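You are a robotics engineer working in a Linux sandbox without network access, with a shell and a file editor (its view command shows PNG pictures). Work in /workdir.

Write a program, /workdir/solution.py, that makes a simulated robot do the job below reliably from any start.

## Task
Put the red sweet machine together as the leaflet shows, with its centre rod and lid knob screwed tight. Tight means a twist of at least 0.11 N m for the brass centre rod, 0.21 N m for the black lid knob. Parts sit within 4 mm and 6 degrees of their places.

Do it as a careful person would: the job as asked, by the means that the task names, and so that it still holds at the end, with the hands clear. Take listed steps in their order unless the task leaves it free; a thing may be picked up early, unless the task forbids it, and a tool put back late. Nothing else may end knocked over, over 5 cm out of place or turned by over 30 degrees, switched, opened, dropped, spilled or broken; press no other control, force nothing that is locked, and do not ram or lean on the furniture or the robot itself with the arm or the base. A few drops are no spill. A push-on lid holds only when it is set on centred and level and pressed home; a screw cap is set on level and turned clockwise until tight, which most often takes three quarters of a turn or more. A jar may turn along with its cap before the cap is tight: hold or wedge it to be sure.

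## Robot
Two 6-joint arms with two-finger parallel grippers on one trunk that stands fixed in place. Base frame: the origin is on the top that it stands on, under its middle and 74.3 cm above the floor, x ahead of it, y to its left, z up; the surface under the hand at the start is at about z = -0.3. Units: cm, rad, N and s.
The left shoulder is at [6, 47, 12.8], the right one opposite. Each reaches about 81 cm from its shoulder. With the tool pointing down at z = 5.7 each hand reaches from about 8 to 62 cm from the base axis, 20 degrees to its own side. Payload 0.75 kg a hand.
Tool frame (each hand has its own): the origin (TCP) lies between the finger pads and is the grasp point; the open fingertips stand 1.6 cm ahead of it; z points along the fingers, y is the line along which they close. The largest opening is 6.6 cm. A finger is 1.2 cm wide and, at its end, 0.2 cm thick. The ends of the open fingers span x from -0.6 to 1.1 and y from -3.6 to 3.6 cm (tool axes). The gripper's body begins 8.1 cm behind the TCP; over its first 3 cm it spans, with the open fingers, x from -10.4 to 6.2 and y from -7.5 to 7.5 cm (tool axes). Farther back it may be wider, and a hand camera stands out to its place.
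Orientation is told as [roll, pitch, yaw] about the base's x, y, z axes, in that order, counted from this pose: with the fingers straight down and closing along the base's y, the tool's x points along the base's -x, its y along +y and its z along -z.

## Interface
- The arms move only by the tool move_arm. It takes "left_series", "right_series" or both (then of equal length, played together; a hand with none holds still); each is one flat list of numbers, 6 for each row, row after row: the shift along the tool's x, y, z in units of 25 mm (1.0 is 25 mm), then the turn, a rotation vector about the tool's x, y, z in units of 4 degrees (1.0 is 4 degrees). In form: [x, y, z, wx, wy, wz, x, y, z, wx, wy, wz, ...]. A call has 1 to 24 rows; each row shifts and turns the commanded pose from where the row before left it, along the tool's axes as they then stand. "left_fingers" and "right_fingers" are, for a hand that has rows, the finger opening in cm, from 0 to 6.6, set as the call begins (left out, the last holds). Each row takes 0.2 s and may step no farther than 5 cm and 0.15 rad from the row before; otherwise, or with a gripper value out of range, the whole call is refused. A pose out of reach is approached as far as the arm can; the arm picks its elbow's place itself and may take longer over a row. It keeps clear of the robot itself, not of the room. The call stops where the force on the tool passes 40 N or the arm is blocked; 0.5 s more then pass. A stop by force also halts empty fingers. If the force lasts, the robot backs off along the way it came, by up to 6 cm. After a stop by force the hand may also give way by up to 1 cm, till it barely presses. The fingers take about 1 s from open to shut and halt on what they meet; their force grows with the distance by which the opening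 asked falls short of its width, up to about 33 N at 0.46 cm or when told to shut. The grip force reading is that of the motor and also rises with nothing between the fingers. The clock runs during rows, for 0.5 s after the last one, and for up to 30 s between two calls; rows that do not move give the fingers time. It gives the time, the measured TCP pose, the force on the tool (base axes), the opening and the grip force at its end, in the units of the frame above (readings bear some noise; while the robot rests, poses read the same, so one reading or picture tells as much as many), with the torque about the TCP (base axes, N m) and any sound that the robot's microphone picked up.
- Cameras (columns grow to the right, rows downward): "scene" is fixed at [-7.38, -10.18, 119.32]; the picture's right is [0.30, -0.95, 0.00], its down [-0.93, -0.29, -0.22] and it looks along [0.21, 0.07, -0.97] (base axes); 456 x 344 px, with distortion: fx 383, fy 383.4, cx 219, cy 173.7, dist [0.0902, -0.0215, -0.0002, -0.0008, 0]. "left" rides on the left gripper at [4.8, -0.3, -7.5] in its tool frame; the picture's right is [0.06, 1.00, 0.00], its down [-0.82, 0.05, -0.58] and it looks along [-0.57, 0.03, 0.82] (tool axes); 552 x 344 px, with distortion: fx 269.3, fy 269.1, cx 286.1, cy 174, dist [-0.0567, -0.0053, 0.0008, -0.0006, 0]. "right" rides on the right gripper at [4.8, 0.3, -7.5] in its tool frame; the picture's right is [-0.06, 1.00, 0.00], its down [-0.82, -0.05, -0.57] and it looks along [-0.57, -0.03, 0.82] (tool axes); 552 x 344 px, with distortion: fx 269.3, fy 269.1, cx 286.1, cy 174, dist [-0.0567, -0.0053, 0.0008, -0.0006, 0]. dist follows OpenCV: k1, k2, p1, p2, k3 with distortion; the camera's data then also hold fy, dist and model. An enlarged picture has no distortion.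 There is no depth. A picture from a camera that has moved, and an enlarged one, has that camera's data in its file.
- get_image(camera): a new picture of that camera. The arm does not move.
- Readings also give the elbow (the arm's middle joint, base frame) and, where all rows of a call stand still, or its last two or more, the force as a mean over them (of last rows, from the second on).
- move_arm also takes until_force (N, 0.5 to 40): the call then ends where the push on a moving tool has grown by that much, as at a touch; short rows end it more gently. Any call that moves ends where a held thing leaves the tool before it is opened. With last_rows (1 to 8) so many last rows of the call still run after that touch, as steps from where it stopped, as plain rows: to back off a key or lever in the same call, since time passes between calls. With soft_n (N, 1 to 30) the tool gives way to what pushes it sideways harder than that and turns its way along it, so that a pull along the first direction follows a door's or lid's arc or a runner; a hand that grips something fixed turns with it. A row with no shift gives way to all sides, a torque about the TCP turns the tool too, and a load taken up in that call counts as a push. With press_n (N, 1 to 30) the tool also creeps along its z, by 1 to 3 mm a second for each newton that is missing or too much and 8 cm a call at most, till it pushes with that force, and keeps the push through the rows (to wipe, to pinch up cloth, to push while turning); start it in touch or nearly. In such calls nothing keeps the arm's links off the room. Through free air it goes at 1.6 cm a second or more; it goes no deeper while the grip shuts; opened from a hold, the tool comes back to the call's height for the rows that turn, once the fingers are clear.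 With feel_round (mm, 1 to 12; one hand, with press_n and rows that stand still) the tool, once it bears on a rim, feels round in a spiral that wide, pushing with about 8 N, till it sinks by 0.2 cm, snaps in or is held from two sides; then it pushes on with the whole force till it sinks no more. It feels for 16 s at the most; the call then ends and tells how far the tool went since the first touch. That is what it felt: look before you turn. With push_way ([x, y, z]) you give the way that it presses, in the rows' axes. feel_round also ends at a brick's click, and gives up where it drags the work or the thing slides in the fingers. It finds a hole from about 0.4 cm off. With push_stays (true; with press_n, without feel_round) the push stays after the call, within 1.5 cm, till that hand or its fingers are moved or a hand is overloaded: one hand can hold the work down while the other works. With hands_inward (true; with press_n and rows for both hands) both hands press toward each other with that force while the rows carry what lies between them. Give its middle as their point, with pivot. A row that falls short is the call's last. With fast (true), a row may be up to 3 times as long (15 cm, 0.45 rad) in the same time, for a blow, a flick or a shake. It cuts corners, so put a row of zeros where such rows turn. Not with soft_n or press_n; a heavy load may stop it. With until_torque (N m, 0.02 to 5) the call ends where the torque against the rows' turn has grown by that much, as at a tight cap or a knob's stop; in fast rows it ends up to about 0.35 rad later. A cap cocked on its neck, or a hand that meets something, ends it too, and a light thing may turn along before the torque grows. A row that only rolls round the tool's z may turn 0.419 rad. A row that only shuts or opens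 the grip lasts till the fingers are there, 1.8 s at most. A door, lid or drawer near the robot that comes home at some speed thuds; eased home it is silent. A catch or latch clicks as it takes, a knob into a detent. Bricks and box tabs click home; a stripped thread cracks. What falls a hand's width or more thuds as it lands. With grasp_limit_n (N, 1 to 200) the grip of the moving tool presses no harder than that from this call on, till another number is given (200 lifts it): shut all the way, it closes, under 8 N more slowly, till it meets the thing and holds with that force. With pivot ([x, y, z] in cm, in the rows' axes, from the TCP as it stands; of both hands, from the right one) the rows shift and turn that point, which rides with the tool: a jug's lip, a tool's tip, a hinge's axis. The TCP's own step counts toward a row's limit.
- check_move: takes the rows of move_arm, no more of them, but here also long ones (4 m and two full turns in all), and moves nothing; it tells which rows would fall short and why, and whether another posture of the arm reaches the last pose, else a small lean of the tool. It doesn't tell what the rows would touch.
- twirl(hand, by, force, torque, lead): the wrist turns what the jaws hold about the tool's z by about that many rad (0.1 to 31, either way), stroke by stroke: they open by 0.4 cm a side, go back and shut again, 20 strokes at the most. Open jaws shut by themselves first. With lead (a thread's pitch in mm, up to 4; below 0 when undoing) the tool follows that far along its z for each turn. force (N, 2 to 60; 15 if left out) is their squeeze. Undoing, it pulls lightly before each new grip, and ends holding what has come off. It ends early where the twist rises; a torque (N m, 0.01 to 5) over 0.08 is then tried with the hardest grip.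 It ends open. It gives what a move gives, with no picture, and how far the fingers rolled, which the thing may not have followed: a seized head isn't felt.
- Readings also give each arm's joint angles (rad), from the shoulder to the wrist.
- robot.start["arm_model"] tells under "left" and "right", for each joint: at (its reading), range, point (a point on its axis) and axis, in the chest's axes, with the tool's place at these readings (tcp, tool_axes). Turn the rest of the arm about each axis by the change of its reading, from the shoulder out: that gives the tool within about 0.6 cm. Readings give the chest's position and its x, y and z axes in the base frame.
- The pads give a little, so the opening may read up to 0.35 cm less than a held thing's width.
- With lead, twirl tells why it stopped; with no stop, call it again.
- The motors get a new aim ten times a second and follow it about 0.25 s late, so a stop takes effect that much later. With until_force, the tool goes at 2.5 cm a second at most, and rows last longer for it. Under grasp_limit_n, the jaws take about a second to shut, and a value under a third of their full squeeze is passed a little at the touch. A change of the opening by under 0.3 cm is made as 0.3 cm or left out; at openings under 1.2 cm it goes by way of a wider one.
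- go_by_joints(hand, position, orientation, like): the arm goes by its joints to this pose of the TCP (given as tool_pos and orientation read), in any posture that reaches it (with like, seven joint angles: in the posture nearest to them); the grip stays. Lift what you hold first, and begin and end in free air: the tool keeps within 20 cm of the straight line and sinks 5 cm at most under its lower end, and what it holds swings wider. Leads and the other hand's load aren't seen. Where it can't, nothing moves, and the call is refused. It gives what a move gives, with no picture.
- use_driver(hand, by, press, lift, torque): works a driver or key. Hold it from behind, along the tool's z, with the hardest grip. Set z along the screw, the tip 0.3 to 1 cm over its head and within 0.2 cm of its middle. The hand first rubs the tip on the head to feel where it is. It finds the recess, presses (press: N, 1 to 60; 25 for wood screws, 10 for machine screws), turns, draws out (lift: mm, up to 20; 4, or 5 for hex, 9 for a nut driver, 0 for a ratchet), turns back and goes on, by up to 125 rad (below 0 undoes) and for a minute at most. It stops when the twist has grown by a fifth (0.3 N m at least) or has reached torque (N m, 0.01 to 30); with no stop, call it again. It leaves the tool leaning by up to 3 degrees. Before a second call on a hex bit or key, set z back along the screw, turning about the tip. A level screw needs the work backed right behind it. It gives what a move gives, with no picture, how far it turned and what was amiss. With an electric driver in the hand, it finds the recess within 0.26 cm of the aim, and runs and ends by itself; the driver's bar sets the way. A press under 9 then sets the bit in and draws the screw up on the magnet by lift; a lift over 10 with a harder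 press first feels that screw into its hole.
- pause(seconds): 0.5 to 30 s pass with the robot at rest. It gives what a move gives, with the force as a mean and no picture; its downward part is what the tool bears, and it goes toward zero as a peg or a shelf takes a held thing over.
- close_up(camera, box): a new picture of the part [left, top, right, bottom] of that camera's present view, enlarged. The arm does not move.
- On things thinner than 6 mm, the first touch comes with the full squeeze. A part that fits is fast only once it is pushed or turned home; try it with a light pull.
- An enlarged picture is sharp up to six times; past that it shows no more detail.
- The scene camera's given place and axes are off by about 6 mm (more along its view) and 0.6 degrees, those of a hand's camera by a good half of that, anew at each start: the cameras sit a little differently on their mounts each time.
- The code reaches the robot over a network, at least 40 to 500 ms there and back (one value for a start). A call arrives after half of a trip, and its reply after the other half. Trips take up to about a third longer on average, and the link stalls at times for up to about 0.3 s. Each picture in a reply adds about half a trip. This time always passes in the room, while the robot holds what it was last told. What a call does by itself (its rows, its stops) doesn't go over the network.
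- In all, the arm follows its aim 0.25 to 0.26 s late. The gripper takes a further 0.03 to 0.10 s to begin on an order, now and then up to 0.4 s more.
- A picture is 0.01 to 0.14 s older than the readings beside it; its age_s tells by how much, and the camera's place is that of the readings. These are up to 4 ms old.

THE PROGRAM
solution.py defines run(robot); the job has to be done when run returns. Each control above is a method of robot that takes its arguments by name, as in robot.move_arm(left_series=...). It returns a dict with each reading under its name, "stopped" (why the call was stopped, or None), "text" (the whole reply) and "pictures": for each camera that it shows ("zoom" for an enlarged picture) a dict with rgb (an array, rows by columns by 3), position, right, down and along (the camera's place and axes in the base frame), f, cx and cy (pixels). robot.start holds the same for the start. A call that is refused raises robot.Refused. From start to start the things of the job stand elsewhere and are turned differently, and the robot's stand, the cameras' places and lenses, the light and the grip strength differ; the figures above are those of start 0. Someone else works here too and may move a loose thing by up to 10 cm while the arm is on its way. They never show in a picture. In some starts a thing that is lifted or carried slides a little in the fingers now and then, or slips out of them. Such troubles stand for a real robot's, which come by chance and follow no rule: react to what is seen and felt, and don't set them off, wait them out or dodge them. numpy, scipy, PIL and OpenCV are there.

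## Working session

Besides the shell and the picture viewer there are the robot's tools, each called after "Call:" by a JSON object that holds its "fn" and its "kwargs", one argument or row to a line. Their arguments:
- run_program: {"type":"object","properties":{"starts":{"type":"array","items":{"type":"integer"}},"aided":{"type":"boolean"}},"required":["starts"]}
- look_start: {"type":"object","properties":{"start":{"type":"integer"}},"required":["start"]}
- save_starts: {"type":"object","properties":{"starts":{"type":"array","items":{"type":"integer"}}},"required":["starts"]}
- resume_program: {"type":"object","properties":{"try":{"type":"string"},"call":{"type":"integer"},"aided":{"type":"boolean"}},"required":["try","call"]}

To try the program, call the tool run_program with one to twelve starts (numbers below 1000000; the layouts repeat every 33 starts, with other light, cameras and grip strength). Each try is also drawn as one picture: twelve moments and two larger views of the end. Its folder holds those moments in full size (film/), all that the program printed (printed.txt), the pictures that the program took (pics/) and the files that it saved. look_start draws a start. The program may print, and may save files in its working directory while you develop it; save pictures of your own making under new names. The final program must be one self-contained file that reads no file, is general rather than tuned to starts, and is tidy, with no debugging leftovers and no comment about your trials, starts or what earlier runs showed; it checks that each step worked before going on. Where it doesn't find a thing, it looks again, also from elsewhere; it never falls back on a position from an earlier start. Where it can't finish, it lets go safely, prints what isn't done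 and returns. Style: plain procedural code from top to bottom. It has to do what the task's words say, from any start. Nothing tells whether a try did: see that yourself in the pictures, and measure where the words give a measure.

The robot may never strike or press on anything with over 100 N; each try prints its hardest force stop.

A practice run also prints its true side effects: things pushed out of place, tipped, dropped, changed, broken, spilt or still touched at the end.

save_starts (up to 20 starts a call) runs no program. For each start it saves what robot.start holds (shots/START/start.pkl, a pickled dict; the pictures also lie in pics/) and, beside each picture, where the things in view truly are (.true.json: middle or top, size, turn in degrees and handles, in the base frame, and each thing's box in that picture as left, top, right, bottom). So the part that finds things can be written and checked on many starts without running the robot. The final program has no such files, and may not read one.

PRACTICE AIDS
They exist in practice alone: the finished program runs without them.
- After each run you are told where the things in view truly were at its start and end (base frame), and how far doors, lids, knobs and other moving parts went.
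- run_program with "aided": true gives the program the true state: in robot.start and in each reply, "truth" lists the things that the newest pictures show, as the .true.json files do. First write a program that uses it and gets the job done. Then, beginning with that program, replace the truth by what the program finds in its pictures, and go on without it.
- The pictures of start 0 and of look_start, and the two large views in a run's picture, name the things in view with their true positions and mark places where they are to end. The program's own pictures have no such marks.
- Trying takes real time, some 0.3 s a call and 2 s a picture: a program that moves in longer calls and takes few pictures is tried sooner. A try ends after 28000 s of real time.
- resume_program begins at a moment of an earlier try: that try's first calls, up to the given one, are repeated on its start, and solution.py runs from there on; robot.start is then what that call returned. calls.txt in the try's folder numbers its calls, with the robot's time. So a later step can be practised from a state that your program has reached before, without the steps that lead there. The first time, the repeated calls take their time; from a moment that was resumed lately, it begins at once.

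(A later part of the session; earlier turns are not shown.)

Call:
{"fn": "run_program", "kwargs": {
  "starts": [66,67,68,69,70,71,75,76,77,79,80,83],
  "aided": true
}}

```text
start 66: the program ran to its end; ended at 7371 s after 2573 calls; force stops 0; side effects: none; picture: runs/035_start66/film.png
truly, at the start (base frame, cm): red sweet machine body middle [25.3, -2.2, 6.0], turned -178.0 degrees; grooved corner post middle [32.2, -17.2, 6.2], turned -94.0 degrees; grooved corner post middle [38.9, -17.6, 6.2], turned -94.0 degrees; grooved corner post middle [31.7, -24.2, 6.2], turned -94.0 degrees; grooved corner post middle [38.4, -24.6, 6.2], turned -94.0 degrees; yellow-edged window pane middle [26.4, 32.6, 5.2], turned -103.0 degrees; yellow-edged window pane middle [31.3, 31.5, 5.2], turned -103.0 degrees; yellow-edged window pane middle [36.6, 30.3, 5.2], turned -103.0 degrees; yellow-edged window pane middle [41.4, 29.2, 5.2], turned -103.0 degrees; coin plate middle [9.8, -14.0, 0.6], turned 86.0 degrees; white dispensing wheel middle [11.1, 9.2, 0.4], turned -14.0 degrees; blue stirrer middle [38.8, 15.2, -0.1], turned -58.0 degrees; square red lid middle [37.4, -45.2, 0.6], turned 159.0 degrees; brass centre rod middle [38.7, 0.4, 5.2], turned -116.0 degrees; black lid knob middle [34.0, -32.9, 0.1], turned -126.0 degrees; holed post rack middle [31.5, -20.7, 0.2], turned -94.0 degrees
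truly, at the end (base frame, cm): red sweet machine body middle [25.3, -2.2, 6.0], turned -178.0 degrees; grooved corner post middle [30.7, -9.1, 14.3], turned 2.0 degrees; grooved corner post middle [19.9, 1.3, 14.3], turned 2.0 degrees; grooved corner post middle [30.3, 1.6, 14.3], turned -88.0 degrees; grooved corner post middle [20.4, -9.6, 14.3], turned 2.0 degrees; yellow-edged window pane middle [25.5, -9.4, 15.1], turned 3.0 degrees; yellow-edged window pane middle [20.0, -3.9, 16.1], turned 92.0 degrees; yellow-edged window pane middle [30.5, -3.7, 15.1], turned 92.0 degrees; yellow-edged window pane middle [25.1, 1.5, 15.1], turned 1.0 degrees; white dispensing wheel middle [25.3, -4.0, 9.1], turned 64.0 degrees; blue stirrer middle [25.3, -3.9, 11.0], turned 2.0 degrees; square red lid middle [37.4, -45.2, 0.6], turned 159.0 degrees; brass centre rod middle [25.3, -3.9, 17.7], turned -166.0 degrees; black lid knob middle [34.0, -32.9, 0.1], turned -126.0 degrees; slotted pane rack middle [33.7, 30.9, 0.5], turned -103.0 degrees
[478] The rod held a twist of 0.16 N m.
[663] Trying again: the right arm stopped: row 1 steps farther than a row can; nothing moved
[1027] Trying again: the pane 3 isn't in its place
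[1190] Trying again: the pane 3 can't be found
[1364] Trying again: the pane 3 can't be found
[1537] Trying again: the pane 3 can't be found
[1706] Trying again: the pane 3 can't be found
[1878] Trying again: the pane 3 can't be found
[2058] Trying again: the pane 3 can't be found
[2231] Trying again: the pane 3 can't be found
[2397] Trying again: the pane 3 can't be found
[2570] Trying again: the pane 3 can't be found
[2570] Stopped because the pane 3 can't be found. Not done: pane, lid, knob.

start 67: the program ran to its end; ended at 2600 s after 1314 calls; force stops 0; side effects: none; picture: runs/035_start67/film.png
truly, at the start (base frame, cm): red sweet machine body middle [37.6, 14.9, 5.9], turned 94.0 degrees; grooved corner post middle [37.4, -12.1, 6.0], turned -91.0 degrees; grooved corner post middle [44.1, -12.2, 6.0], turned -91.0 degrees; grooved corner post middle [37.3, -19.1, 6.0], turned -91.0 degrees; grooved corner post middle [44.0, -19.2, 6.0], turned -91.0 degrees; yellow-edged window pane middle [28.8, 38.0, 5.1], turned -115.0 degrees; yellow-edged window pane middle [33.4, 35.9, 5.1], turned -115.0 degrees; yellow-edged window pane middle [38.3, 33.6, 5.1], turned -115.0 degrees; yellow-edged window pane middle [42.8, 31.5, 5.1], turned -115.0 degrees; coin plate middle [28.5, 2.0, 0.5], turned 123.0 degrees; white dispensing wheel middle [15.4, 0.0, 0.2], turned 108.0 degrees; blue stirrer middle [2.4, 16.4, -0.3], turned 95.0 degrees; square red lid middle [34.0, -41.7, 0.4], turned 46.0 degrees; brass centre rod middle [47.7, 0.4, 5.0], turned -82.0 degrees; black lid knob middle [19.5, 13.0, -0.1], turned -146.0 degrees; holed post rack middle [36.8, -15.6, 0.0], turned -91.0 degrees
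truly, at the end (base frame, cm): red sweet machine body middle [37.6, 14.9, 5.9], turned 94.0 degrees; grooved corner post middle [41.5, 9.9, 14.1], turned -85.0 degrees; grooved corner post middle [31.1, 9.3, 14.1], turned 4.0 degrees; grooved corner post middle [30.4, 19.7, 14.1], turned -86.0 degrees; yellow-edged window pane middle [36.2, 9.6, 15.0], turned -176.0 degrees; yellow-edged window pane middle [30.7, 14.5, 15.0], turned -86.0 degrees; white dispensing wheel middle [35.9, 14.8, 8.9], turned 92.0 degrees; square red lid middle [35.8, 14.7, 21.1], turned 4.0 degrees; brass centre rod middle [35.9, 14.8, 17.6], turned -50.0 degrees; black lid knob middle [35.9, 14.8, 23.4], turned -72.0 degrees; slotted pane rack middle [35.4, 34.9, 0.3], turned -116.0 degrees
[498] The rod held a twist of 0.28 N m.
[531] Trying again: the post 3 has slid in the fingers
[600] Trying again: the post 1 has slid in the fingers
[1304] The knob held a twist of 0.31 N m.
[1311] The sweet machine is assembled.

start 68: the program ran to its end; ended at 8092 s after 2808 calls; force stops 0; side effects: none; picture: runs/035_start68/film.png
truly, at the start (base frame, cm): red sweet machine body middle [22.7, 3.1, 6.5], turned -79.0 degrees; grooved corner post middle [28.6, -15.6, 6.6], turned -94.0 degrees; grooved corner post middle [35.3, -16.1, 6.6], turned -94.0 degrees; grooved corner post middle [28.1, -22.6, 6.6], turned -94.0 degrees; grooved corner post middle [34.7, -23.1, 6.6], turned -94.0 degrees; yellow-edged window pane middle [30.3, 31.4, 5.7], turned -87.0 degrees; yellow-edged window pane middle [35.3, 31.6, 5.7], turned -87.0 degrees; yellow-edged window pane middle [40.7, 31.9, 5.7], turned -87.0 degrees; yellow-edged window pane middle [45.7,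 32.2, 5.7], turned -87.0 degrees; coin plate middle [45.9, -10.4, 1.1], turned -43.0 degrees; white dispensing wheel middle [14.6, 20.9, 0.8], turned 75.0 degrees; blue stirrer middle [41.6, 7.9, 0.3], turned -105.0 degrees; square red lid middle [24.8, -38.0, 1.0], turned 143.0 degrees; brass centre rod middle [45.1, -2.7, 5.6], turned -87.0 degrees; black lid knob middle [48.9, -20.8, 0.5], turned -161.0 degrees; holed post rack middle [27.8, -19.0, 0.6], turned -94.0 degrees
truly, at the end (base frame, cm): red sweet machine body middle [22.7, 3.1, 6.5], turned -79.0 degrees; grooved corner post middle [18.3, 7.6, 14.7], turned -79.0 degrees; grooved corner post middle [20.2, -2.6, 14.7], turned 101.0 degrees; grooved corner post middle [28.5, 9.5, 14.7], turned -79.0 degrees; grooved corner post middle [30.4, -0.7, 14.7], turned -79.0 degrees; yellow-edged window pane middle [30.1, 31.3, 5.7], turned -87.0 degrees; yellow-edged window pane middle [35.1, 31.6, 5.7], turned -87.0 degrees; yellow-edged window pane middle [25.2, -1.7, 15.6], turned -169.0 degrees; yellow-edged window pane middle [45.5, 32.2, 5.7], turned -87.0 degrees; coin plate middle [16.1, 1.8, 7.3], turned -79.0 degrees; white dispensing wheel middle [24.4, 3.4, 9.5], turned -79.0 degrees; blue stirrer middle [24.3, 3.4, 11.4], turned -168.0 degrees; square red lid middle [24.8, -38.0, 1.0], turned 143.0 degrees; brass centre rod middle [24.4, 3.4, 18.1], turned -63.0 degrees; black lid knob middle [48.9, -20.8, 0.5], turned -161.0 degrees; slotted pane rack middle [37.8, 31.8, 0.9], turned -87.0 degrees
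[492] The rod held a twist of 0.24 N m.
[806] Trying again: the pane 4 isn't in its place
[1049] Trying again: the pane 4 can't be found
[1288] Trying again: the pane 1 can't be found
[1510] Trying again: the pane 4 can't be found
[1796] Trying again: the pane 2 can't be found
[2022] Trying again: the pane 4 can't be found
[2258] Trying again: the pane 4 can't be found
[2530] Trying again: the pane 2 can't be found
[2804] Trying again: the pane 4 can't be found
[2804] Stopped because the pane 4 can't be found. Not done: pane, lid, knob.

start 69: the program ran to its end; ended at 2718 s after 1264 calls; force stops 0; side effects: none; picture: runs/035_start69/film.png
truly, at the start (base frame, cm): red sweet machine body middle [23.5, -14.3, 6.1], turned -101.0 degrees; grooved corner post middle [27.8, -32.9, 6.3], turned -84.0 degrees; grooved corner post middle [34.5, -32.2, 6.3], turned -84.0 degrees; grooved corner post middle [28.5, -39.9, 6.3], turned -84.0 degrees; grooved corner post middle [35.2, -39.2, 6.3], turned -84.0 degrees; yellow-edged window pane middle [14.5, 17.3, 5.3], turned -90.0 degrees; yellow-edged window pane middle [19.5, 17.3, 5.3], turned -90.0 degrees; yellow-edged window pane middle [24.9, 17.3, 5.3], turned -90.0 degrees; yellow-edged window pane middle [29.9, 17.3, 5.3], turned -90.0 degrees; coin plate middle [41.1, -10.4, 0.7], turned 69.0 degrees; white dispensing wheel middle [20.6, 1.4, 0.5], turned -84.0 degrees; blue stirrer middle [47.4, 5.9, 0.0], turned 69.0 degrees; square red lid middle [24.9, -56.0, 0.7], turned -116.0 degrees; brass centre rod middle [50.0, -16.7, 5.3], turned -71.0 degrees; black lid knob middle [51.6, -33.9, 0.2], turned -25.0 degrees; holed post rack middle [27.7, -36.4, 0.3], turned -84.0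 degrees
truly, at the end (base frame, cm): red sweet machine body middle [23.6, -14.2, 6.1], turned -101.0 degrees; grooved corner post middle [19.2, -18.7, 14.4], turned 79.0 degrees; grooved corner post middle [21.2, -8.5, 14.4], turned 79.0 degrees; grooved corner post middle [29.4, -20.7, 14.4], turned 79.0 degrees; grooved corner post middle [31.4, -10.5, 14.4], turned 79.0 degrees; yellow-edged window pane middle [26.3, -9.5, 15.2], turned 169.0 degrees; yellow-edged window pane middle [30.4, -15.6, 15.2], turned -101.0 degrees; yellow-edged window pane middle [20.2, -13.5, 15.2], turned -101.0 degrees; yellow-edged window pane middle [24.3, -19.6, 15.2], turned 169.0 degrees; coin plate middle [17.0, -12.9, 7.0], turned -101.0 degrees; white dispensing wheel middle [25.2, -14.5, 9.2], turned 141.0 degrees; blue stirrer middle [25.2, -14.5, 11.1], turned 167.0 degrees; square red lid middle [25.4, -14.6, 21.4], turned 78.0 degrees; black lid knob middle [25.2, -14.5, 23.7], turned 173.0 degrees; holed post rack middle [27.6, -36.4, 0.3], turned -85.0 degrees
[486] The rod held a twist of 0.27 N m.
[890] Trying again: the pane 2 has slid in the fingers
[1252] The knob held a twist of 0.28 N m.
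[1260] The sweet machine is assembled.

start 70: the program ran to its end; ended at 2470 s after 1318 calls; force stops 0; side effects: none; picture: runs/035_start70/film.png
truly, at the start (base frame, cm): red sweet machine body middle [28.6, 6.0, 6.2], turned -94.0 degrees; grooved corner post middle [32.4, -15.4, 6.4], turned -74.0 degrees; grooved corner post middle [38.8, -13.6, 6.4], turned -74.0 degrees; grooved corner post middle [34.3, -22.2, 6.4], turned -74.0 degrees; grooved corner post middle [40.7, -20.4, 6.4], turned -74.0 degrees; yellow-edged window pane middle [26.9, 35.2, 5.4], turned -90.0 degrees; yellow-edged window pane middle [31.9, 35.2, 5.4], turned -90.0 degrees; yellow-edged window pane middle [37.3, 35.2, 5.4], turned -90.0 degrees; yellow-edged window pane middle [42.3, 35.1, 5.4], turned -90.0 degrees; coin plate middle [10.9, -7.5, 0.8], turned 146.0 degrees; white dispensing wheel middle [14.1, 15.9, 0.6], turned -90.0 degrees; blue stirrer middle [42.7, 20.0, 0.1], turned -73.0 degrees; square red lid middle [9.9, -23.7, 0.8], turned -74.0 degrees; brass centre rod middle [45.3, -6.4, 5.4], turned -69.0 degrees; black lid knob middle [13.6, -1.9, 0.3], turned 57.0 degrees; holed post rack middle [32.8, -18.9, 0.4], turned -74.0 degrees
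truly, at the end (base frame, cm): red sweet machine body middle [28.6, 6.0, 6.2], turned -94.0 degrees; grooved corner post middle [35.2, 0.4, 14.5], turned -93.0 degrees; grooved corner post middle [25.5, 11.5, 14.5], turned -94.0 degrees; grooved corner post middle [35.9, 10.8, 14.5], turned 86.0 degrees; grooved corner post middle [24.8, 1.1, 14.5], turned -93.0 degrees; yellow-edged window pane middle [30.1, 0.8, 15.3], turned 176.0 degrees; yellow-edged window pane middle [35.5, 5.6, 15.3], turned 87.0 degrees; yellow-edged window pane middle [25.1, 6.3, 15.3], turned 87.0 degrees; yellow-edged window pane middle [30.6, 11.1, 15.3], turned 176.0 degrees; coin plate middle [22.0, 6.5, 7.1], turned -94.0 degrees; white dispensing wheel middle [30.4, 5.9, 9.3], turned 150.0 degrees; blue stirrer middle [30.4, 5.9, 11.2], turned 177.0 degrees; square red lid middle [30.3, 5.9, 21.5], turned -4.0 degrees; brass centre rod middle [30.3, 5.9, 17.9], turned -68.0 degrees; black lid knob middle [30.3, 5.9, 23.8], turned -64.0 degrees; slotted pane rack middle [34.3, 35.2, 0.7], turned -91.0 degrees
[514] The rod held a twist of 0.32 N m.
[640] Trying again: the right arm stopped: row 1 steps farther than a row can; nothing moved
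[1142] Trying again: no clear way for the left arm
[1143] Trying again: no clear way for the left arm
[1144] Trying again: no clear way for the left arm
[1145] Trying again: no clear way for the left arm
[1308] The knob held a twist of 0.32 N m.
[1315] The sweet machine is assembled.

start 71: the program ran to its end; ended at 2615 s after 1319 calls; force stops 0; side effects: none; picture: runs/035_start71/film.png
truly, at the start (base frame, cm): red sweet machine body middle [16.7, 0.4, 6.5], turned -171.0 degrees; grooved corner post middle [18.9, -14.6, 6.7], turned -87.0 degrees; grooved corner post middle [25.6, -14.3, 6.7], turned -87.0 degrees; grooved corner post middle [19.2, -21.6, 6.7], turned -87.0 degrees; grooved corner post middle [25.9, -21.3, 6.7], turned -87.0 degrees; yellow-edged window pane middle [9.6, 27.4, 5.7], turned -74.0 degrees; yellow-edged window pane middle [14.4, 28.8, 5.7], turned -74.0 degrees; yellow-edged window pane middle [19.6, 30.3, 5.7], turned -74.0 degrees; yellow-edged window pane middle [24.4, 31.7, 5.7], turned -74.0 degrees; coin plate middle [35.4, -18.7, 1.1], turned -83.0 degrees; white dispensing wheel middle [41.2, -1.6, 0.9], turned -114.0 degrees; blue stirrer middle [34.6, 17.4, 0.4], turned -78.0 degrees; square red lid middle [42.0, -35.6, 1.1], turned 12.0 degrees; brass centre rod middle [41.6, -11.6, 5.7], turned -58.0 degrees; black lid knob middle [30.1, -39.0, 0.6], turned -1.0 degrees; holed post rack middle [18.6, -18.2, 0.7], turned -87.0 degrees
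truly, at the end (base frame, cm): red sweet machine body middle [16.7, 0.4, 6.5], turned -171.0 degrees; grooved corner post middle [11.0, 3.0, 14.8], turned 99.0 degrees; grooved corner post middle [21.3, 4.7, 14.8], turned -81.0 degrees; grooved corner post middle [12.7, -7.2, 14.8], turned 9.0 degrees; yellow-edged window pane middle [22.1, -0.4, 15.6], turned -81.0 degrees; yellow-edged window pane middle [16.2, 3.9, 15.6], turned 9.0 degrees; yellow-edged window pane middle [17.8, -6.4, 15.6], turned 9.0 degrees; yellow-edged window pane middle [11.8, -2.1, 15.6], turned 99.0 degrees; coin plate middle [15.7, 7.0, 7.4], turned -171.0 degrees; white dispensing wheel middle [17.0, -1.3, 9.6], turned 71.0 degrees; blue stirrer middle [17.0, -1.3, 11.5], turned -81.0 degrees; square red lid middle [17.0, -1.4, 21.8], turned 9.0 degrees; brass centre rod middle [17.0, -1.3, 18.2], turned 122.0 degrees; black lid knob middle [17.0, -1.3, 24.1], turned -117.0 degrees; slotted pane rack middle [17.0, 29.6, 1.0], turned -74.0 degrees
[336] Trying again: the right arm stopped: stopped in row 7 (right hand): the held thing left the tool; the commanded pose is now the measured one
[512] The rod held a twist of 0.36 N m.
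[1068] Trying again: the right arm stopped: stopped in row 6 (right hand): the held thing left the tool; the commanded pose is now the measured one
[1309] The knob held a twist of 0.32 N m.
[1316] The sweet machine is assembled.

start 75: the program ran to its end; ended at 2671 s after 1331 calls; force stops 0; side effects: none; picture: runs/035_start75/film.png
truly, at the start (base frame, cm): red sweet machine body middle [26.3, 0.0, 6.7], turned -91.0 degrees; grooved corner post middle [30.2, -23.3, 6.8], turned -97.0 degrees; grooved corner post middle [36.8, -24.0, 6.8], turned -97.0 degrees; grooved corner post middle [29.4, -30.2, 6.8], turned -97.0 degrees; grooved corner post middle [36.0, -31.0, 6.8], turned -97.0 degrees; yellow-edged window pane middle [20.2, 28.9, 5.9], turned -80.0 degrees; yellow-edged window pane middle [25.1, 29.8, 5.9], turned -80.0 degrees; yellow-edged window pane middle [30.4, 30.8, 5.9], turned -80.0 degrees; yellow-edged window pane middle [35.4, 31.7, 5.9], turned -80.0 degrees; coin plate middle [8.6, -17.0, 1.3], turned 123.0 degrees; white dispensing wheel middle [14.2, 14.4, 1.0], turned -91.0 degrees; blue stirrer middle [33.2, 14.2, 0.5], turned 165.0 degrees; square red lid middle [25.8, -44.6, 1.2], turned 128.0 degrees; brass centre rod middle [30.1, -16.3, 5.8], turned -90.0 degrees; black lid knob middle [43.1, -8.6, 0.7], turned 88.0 degrees; holed post rack middle [29.3, -26.7, 0.8], turned -97.0 degrees
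truly, at the end (base frame, cm): red sweet machine body middle [26.3, 0.0, 6.7], turned -91.0 degrees; grooved corner post middle [22.7, -5.1, 14.9], turned 89.0 degrees; grooved corner post middle [22.9, 5.3, 14.9], turned -91.0 degrees; grooved corner post middle [33.1, -5.3, 14.9], turned 90.0 degrees; grooved corner post middle [33.3, 5.1, 14.9], turned -91.0 degrees; yellow-edged window pane middle [28.1, 5.2, 15.8], turned -2.0 degrees; yellow-edged window pane middle [33.2, -0.1, 15.8], turned 89.0 degrees; yellow-edged window pane middle [22.8, 0.1, 15.8], turned 89.0 degrees; yellow-edged window pane middle [27.9, -5.2, 15.8], turned -1.0 degrees; coin plate middle [19.6, 0.1, 7.5], turned -91.0 degrees; white dispensing wheel middle [28.0, 0.1, 9.7], turned 150.0 degrees; blue stirrer middle [28.0, 0.1, 11.6], turned -91.0 degrees; square red lid middle [28.0, -0.1, 21.9], turned 179.0 degrees; brass centre rod middle [28.0, 0.0, 18.4], turned 137.0 degrees; black lid knob middle [28.0, 0.0, 24.2], turned 65.0 degrees; slotted pane rack middle [27.8, 30.3, 1.1], turned -80.0 degrees
[512] The rod held a twist of 0.21 N m.
[1321] The knob held a twist of 0.32 N m.
[1328] The sweet machine is assembled.

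start 76: the program ran to its end; ended at 8912 s after 2906 calls; force stops 0; side effects: none; picture: runs/035_start76/film.png
truly, at the start (base frame, cm): red sweet machine body middle [15.6, 4.4, 6.4], turned -179.0 degrees; grooved corner post middle [32.1, -10.8, 6.5], turned -85.0 degrees; grooved corner post middle [38.7, -10.2, 6.5], turned -85.0 degrees; grooved corner post middle [32.7, -17.7, 6.5], turned -85.0 degrees; grooved corner post middle [39.3, -17.2, 6.5], turned -85.0 degrees; yellow-edged window pane middle [22.6, 25.6, 5.6], turned -73.0 degrees; yellow-edged window pane middle [27.3, 27.1, 5.6], turned -73.0 degrees; yellow-edged window pane middle [32.5, 28.7, 5.6], turned -73.0 degrees; yellow-edged window pane middle [37.3, 30.2, 5.6], turned -73.0 degrees; coin plate middle [46.3, 0.9, 1.0], turned 178.0 degrees; white dispensing wheel middle [5.6, 30.2, 0.7], turned 91.0 degrees; blue stirrer middle [36.2, 9.5, 0.2], turned 38.0 degrees; square red lid middle [39.9, -34.4, 0.9], turned 167.0 degrees; brass centre rod middle [29.5, -4.5, 5.5], turned -77.0 degrees; black lid knob middle [14.6, -16.2, 0.4], turned -90.0 degrees; holed post rack middle [31.9, -14.3, 0.5], turned -85.0 degrees
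truly, at the end (base frame, cm): red sweet machine body middle [15.6, 4.4, 6.4], turned -179.0 degrees; grooved corner post middle [10.3, 7.8, 14.6], turned -90.0 degrees; grooved corner post middle [20.8, 8.2, 14.7], turned -89.0 degrees; grooved corner post middle [10.4, -2.8, 14.7], turned -179.0 degrees; grooved corner post middle [20.9, -2.8, 14.7], turned 1.0 degrees; yellow-edged window pane middle [22.6, 25.6, 5.6], turned -73.0 degrees; yellow-edged window pane middle [15.6, -2.8, 15.5], turned 0.0 degrees; yellow-edged window pane middle [20.8, 3.1, 16.3], turned 91.0 degrees; yellow-edged window pane middle [37.3, 30.2, 5.6], turned -73.0 degrees; coin plate middle [15.6, 11.1, 7.3], turned -179.0 degrees; white dispensing wheel middle [15.6, 2.7, 9.4], turned -179.0 degrees; blue stirrer middle [15.7, 2.6, 11.3], turned 1.0 degrees; square red lid middle [39.9, -34.4, 0.9], turned 167.0 degrees; brass centre rod middle [15.6, 2.7, 18.1], turned -6.0 degrees; black lid knob middle [14.6, -16.2, 0.4], turned -90.0 degrees; slotted pane rack middle [29.9, 27.9, 0.8], turned -73.0 degrees
[488] The rod held a twist of 0.19 N m.
[867] Trying again: the pane 1 isn't in its place
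[1067] Trying again: the pane 2 can't be found
[1303] Trying again: the pane 3 can't be found
[1527] Trying again: the pane 3 can't be found
[1751] Trying again: the pane 3 can't be found
[1968] Trying again: the pane 3 can't be found
[2204] Trying again: the pane 2 can't be found
[2421] Trying again: the pane 3 can't be found
[2653] Trying again: the pane 3 can't be found
[2902] Trying again: the pane 3 can't be found
[2902] Stopped because the pane 3 can't be found. Not done: pane, lid, knob.

start 77: the program ran to its end; ended at 2553 s after 1390 calls; force stops 1, the hardest at 46 N; side effects: none; picture: runs/035_start77/film.png
truly, at the start (base frame, cm): red sweet machine body middle [29.5, 3.0, 6.2], turned -93.0 degrees; grooved corner post middle [32.8, -15.8, 6.3], turned -86.0 degrees; grooved corner post middle [39.5, -15.4, 6.3], turned -86.0 degrees; grooved corner post middle [33.2, -22.8, 6.3], turned -86.0 degrees; grooved corner post middle [39.9, -22.3, 6.3], turned -86.0 degrees; yellow-edged window pane middle [22.9, 32.0, 5.4], turned -95.0 degrees; yellow-edged window pane middle [27.9, 31.6, 5.4], turned -95.0 degrees; yellow-edged window pane middle [33.2, 31.1, 5.4], turned -95.0 degrees; yellow-edged window pane middle [38.2, 30.7, 5.4], turned -95.0 degrees; coin plate middle [4.5, -14.4, 0.8], turned -19.0 degrees; white dispensing wheel middle [47.7, 6.2, 0.5], turned -113.0 degrees; blue stirrer middle [9.7, 19.2, 0.0], turned -57.0 degrees; square red lid middle [27.6, -39.7, 0.7], turned 155.0 degrees; brass centre rod middle [45.1, -9.3, 5.3], turned -90.0 degrees; black lid knob middle [10.4, 6.8, 0.2], turned 105.0 degrees; holed post rack middle [32.5, -19.3, 0.3], turned -86.0 degrees
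truly, at the end (base frame, cm): red sweet machine body middle [29.5, 3.0, 6.2], turned -93.0 degrees; grooved corner post middle [26.3, 8.4, 14.4], turned -93.0 degrees; grooved corner post middle [25.8, -2.1, 14.4], turned 87.0 degrees; grooved corner post middle [36.2, -2.5, 14.4], turned -93.0 degrees; grooved corner post middle [36.7, 7.8, 14.4], turned -4.0 degrees; yellow-edged window pane middle [26.0, 3.2, 15.3], turned 87.0 degrees; yellow-edged window pane middle [31.5, 8.1, 15.3], turned 177.0 degrees; yellow-edged window pane middle [36.4, 2.7, 15.3], turned 87.0 degrees; yellow-edged window pane middle [30.9, -2.3, 15.3], turned -3.0 degrees; coin plate middle [22.8, 3.3, 7.1], turned -93.0 degrees; white dispensing wheel middle [31.2, 3.0, 9.2], turned 149.0 degrees; square red lid middle [31.2, 2.9, 21.4], turned 86.0 degrees; brass centre rod middle [31.2, 2.9, 17.9], turned -121.0 degrees; black lid knob middle [31.2, 2.9, 23.7], turned 13.0 degrees; slotted pane rack middle [31.3, 30.2, 0.6], turned -95.0 degrees
[533] The rod held a twist of 0.19 N m.
[1131] Trying again: the left arm stopped: stopped in row 6 (left hand): the force on the tool passed its limit at 46 N (the readings are from after the stop); the commanded pose is now the measured one
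[1379] The knob held a twist of 0.32 N m.
[1386] The sweet machine is assembled.

start 79: the program ran to its end; ended at 2510 s after 1228 calls; force stops 0; side effects: none; picture: runs/035_start79/film.png
truly, at the start (base frame, cm): red sweet machine body middle [15.7, 7.8, 6.6], turned -87.0 degrees; grooved corner post middle [15.8, -8.4, 6.7], turned -77.0 degrees; grooved corner post middle [22.4, -6.9, 6.7], turned -77.0 degrees; grooved corner post middle [17.3, -15.2, 6.7], turned -77.0 degrees; grooved corner post middle [23.9, -13.7, 6.7], turned -77.0 degrees; yellow-edged window pane middle [21.7, 36.0, 5.8], turned -87.0 degrees; yellow-edged window pane middle [26.7, 36.2, 5.8], turned -87.0 degrees; yellow-edged window pane middle [32.1, 36.5, 5.8], turned -87.0 degrees; yellow-edged window pane middle [37.1, 36.8, 5.8], turned -87.0 degrees; coin plate middle [30.8, 1.9, 1.2], turned -34.0 degrees; white dispensing wheel middle [20.5, 22.5, 1.0], turned -97.0 degrees; blue stirrer middle [32.4, 24.7, 0.5], turned -80.0 degrees; square red lid middle [29.4, -34.6, 1.2], turned -69.0 degrees; brass centre rod middle [39.9, -2.3, 5.7], turned -99.0 degrees; black lid knob middle [39.9, 10.0, 0.7], turned 26.0 degrees; holed post rack middle [16.1, -11.9, 0.8], turned -77.0 degrees
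truly, at the end (base frame, cm): red sweet machine body middle [15.7, 7.8, 6.6], turned -87.0 degrees; grooved corner post middle [12.0, 12.9, 14.8], turned -177.0 degrees; grooved corner post middle [12.5, 2.5, 14.8], turned -178.0 degrees; grooved corner post middle [22.9, 2.9, 14.8], turned -86.0 degrees; yellow-edged window pane middle [12.3, 7.7, 15.7], turned 93.0 degrees; yellow-edged window pane middle [22.7, 8.2, 15.7], turned 93.0 degrees; yellow-edged window pane middle [17.6, 2.7, 15.7], turned -178.0 degrees; coin plate middle [9.0, 7.6, 7.5], turned -87.0 degrees; white dispensing wheel middle [17.4, 7.9, 9.7], turned 153.0 degrees; blue stirrer middle [17.4, 7.9, 11.6], turned 3.0 degrees; square red lid middle [17.5, 7.8, 21.8], turned -178.0 degrees; black lid knob middle [17.4, 7.9, 24.1], turned -89.0 degrees; slotted pane rack middle [29.0, 36.4, 1.1], turned -86.0 degrees
[481] The rod held a twist of 0.21 N m.
[1217] The knob held a twist of 0.32 N m.
[1224] The sweet machine is assembled.

start 80: the program ran to its end; ended at 3297 s after 1402 calls; force stops 0; side effects: none; picture: runs/035_start80/film.png
truly, at the start (base frame, cm): red sweet machine body middle [32.0, 4.8, 6.0], turned -88.0 degrees; grooved corner post middle [30.1, -9.7, 6.1], turned -91.0 degrees; grooved corner post middle [36.8, -9.8, 6.1], turned -91.0 degrees; grooved corner post middle [29.9, -16.7, 6.1], turned -91.0 degrees; grooved corner post middle [36.6, -16.8, 6.1], turned -91.0 degrees; yellow-edged window pane middle [18.9, 33.1, 5.2], turned -88.0 degrees; yellow-edged window pane middle [23.9, 33.3, 5.2], turned -88.0 degrees; yellow-edged window pane middle [29.3, 33.5, 5.2], turned -88.0 degrees; yellow-edged window pane middle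 [34.3, 33.7, 5.2], turned -88.0 degrees; coin plate middle [45.3, -25.1, 0.6], turned -169.0 degrees; white dispensing wheel middle [32.8, 20.1, 0.3], turned -98.0 degrees; blue stirrer middle [43.2, 21.3, -0.2], turned -155.0 degrees; square red lid middle [23.7, -35.6, 0.5], turned 76.0 degrees; brass centre rod middle [45.9, -2.5, 5.1], turned -107.0 degrees; black lid knob middle [8.3, 12.2, 0.0], turned 81.0 degrees; holed post rack middle [29.5, -13.2, 0.1], turned -91.0 degrees
truly, at the end (base frame, cm): red sweet machine body middle [32.0, 4.9, 6.0], turned -89.0 degrees; grooved corner post middle [38.8, 10.3, 14.2], turned -179.0 degrees; grooved corner post middle [28.6, -0.4, 14.2], turned -89.0 degrees; grooved corner post middle [39.0, -0.1, 14.2], turned -88.0 degrees; grooved corner post middle [28.4, 10.1, 14.2], turned -89.0 degrees; yellow-edged window pane middle [33.6, 10.2, 15.1], turned -179.0 degrees; yellow-edged window pane middle [28.5, 4.8, 15.1], turned 92.0 degrees; yellow-edged window pane middle [38.9, 5.1, 15.1], turned 92.0 degrees; yellow-edged window pane middle [33.8, -0.2, 15.1], turned -179.0 degrees; coin plate middle [25.3, 4.7, 6.8], turned -89.0 degrees; white dispensing wheel middle [33.7, 4.9, 9.0], turned 155.0 degrees; square red lid middle [33.7, 4.9, 21.2], turned -89.0 degrees; brass centre rod middle [33.7, 5.0, 17.7], turned -131.0 degrees; black lid knob middle [33.6, 5.0, 23.5], turned 69.0 degrees; slotted pane rack middle [26.2, 33.6, 0.4], turned -87.0 degrees
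[248] Trying again: the wheel isn't where it was
[559] The rod held a twist of 0.21 N m.
[1392] The knob held a twist of 0.30 N m.
[1399] The sweet machine is assembled.

start 83: the program ran to its end; ended at 2732 s after 1378 calls; force stops 0; side effects: none; picture: runs/035_start83/film.png
truly, at the start (base frame, cm): red sweet machine body middle [27.1, 2.6, 6.3], turned -92.0 degrees; grooved corner post middle [27.9, -17.8, 6.5], turned -74.0 degrees; grooved corner post middle [34.4, -16.0, 6.5], turned -74.0 degrees; grooved corner post middle [29.8, -24.5, 6.5], turned -74.0 degrees; grooved corner post middle [36.2, -22.7, 6.5], turned -74.0 degrees; yellow-edged window pane middle [33.9, 34.5, 5.5], turned -114.0 degrees; yellow-edged window pane middle [38.5, 32.5, 5.5], turned -114.0 degrees; yellow-edged window pane middle [43.4, 30.2, 5.5], turned -114.0 degrees; yellow-edged window pane middle [48.0, 28.2, 5.5], turned -114.0 degrees; coin plate middle [41.7, -23.1, 0.9], turned -98.0 degrees; white dispensing wheel middle [25.2, 17.1, 0.7], turned -104.0 degrees; blue stirrer middle [39.8, 16.8, 0.2], turned 94.0 degrees; square red lid middle [33.5, -42.2, 0.9], turned 134.0 degrees; brass centre rod middle [43.7, -10.5, 5.4], turned -95.0 degrees; black lid knob middle [42.4, -2.4, 0.4], turned 88.0 degrees; holed post rack middle [28.4, -21.3, 0.5], turned -74.0 degrees
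truly, at the end (base frame, cm): red sweet machine body middle [27.2, 2.6, 6.3], turned -93.0 degrees; grooved corner post middle [23.9, 7.9, 14.6], turned -92.0 degrees; grooved corner post middle [23.4, -2.5, 14.6], turned 88.0 degrees; grooved corner post middle [33.9, -3.0, 14.6], turned -93.0 degrees; yellow-edged window pane middle [23.7, 2.7, 15.4], turned 87.0 degrees; yellow-edged window pane middle [34.0, 2.3, 15.4], turned 87.0 degrees; yellow-edged window pane middle [29.1, 7.7, 15.4], turned 177.0 degrees; yellow-edged window pane middle [28.6, -2.7, 15.4], turned 177.0 degrees; coin plate middle [20.5, 2.9, 7.2], turned -93.0 degrees; square red lid middle [28.9, 2.4, 21.6], turned 177.0 degrees; black lid knob middle [28.9, 2.5, 23.8], turned 42.0 degrees; slotted pane rack middle [41.9, 30.9, 0.8], turned -114.0 degrees
[254] Trying again: the wheel isn't where it was
[576] The rod held a twist of 0.19 N m.
[1368] The knob held a twist of 0.30 N m.
[1375] The sweet machine is assembled.
```

```bash
cd /workdir; ls dev; wc -l dev/s*.py; ls runs | tail -30
```

```text
a.py
aided.py
b.py
build.py
c1.py
cal_off.pkl
dbg.py
e1.py
e10.py
e11.py
e2.py
e3.py
e4.py
e5.py
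e6.py
e7.py
e8.py
e9.py
e_lib.py
ed.py
f1.py
kin.py
lg.py
m1.py
m2.py
m3.py
m4.py
m5.py
m6.py
mem.sh
mem.txt
mock.py
mock.txt
mont.py
none.py
o1.txt
o2.txt
off.py
off7.py
old
p1.py
s1_geom.py
s2_plan.py
s3_motion.py
s4_vision.py
s5_calib.py
s6_find.py
s7_job.py
s8_screw.py
s9_main.py
sc.py
st.py
t1.py
t2.py
t3.py
t4.py
truth.py
v1.py
vis0.py
  318 dev/s1_geom.py
  265 dev/s2_plan.py
  195 dev/s3_motion.py
  335 dev/s4_vision.py
  134 dev/s5_calib.py
  231 dev/s6_find.py
  239 dev/s7_job.py
   92 dev/s8_screw.py
   67 dev/s9_main.py
    8 dev/sc.py
   11 dev/st.py
 1895 total
032_start43
032_start44
032_start46
033_start3
033_start34
033_start39
033_start41
033_start45
033_start47
033_start48
033_start49
034_start39
034_start41
034_start45
034_start47
034_start48
034_start51
034_start55
035_start66
035_start67
035_start68
035_start69
035_start70
035_start71
035_start75
035_start76
035_start77
035_start79
035_start80
035_start83
```

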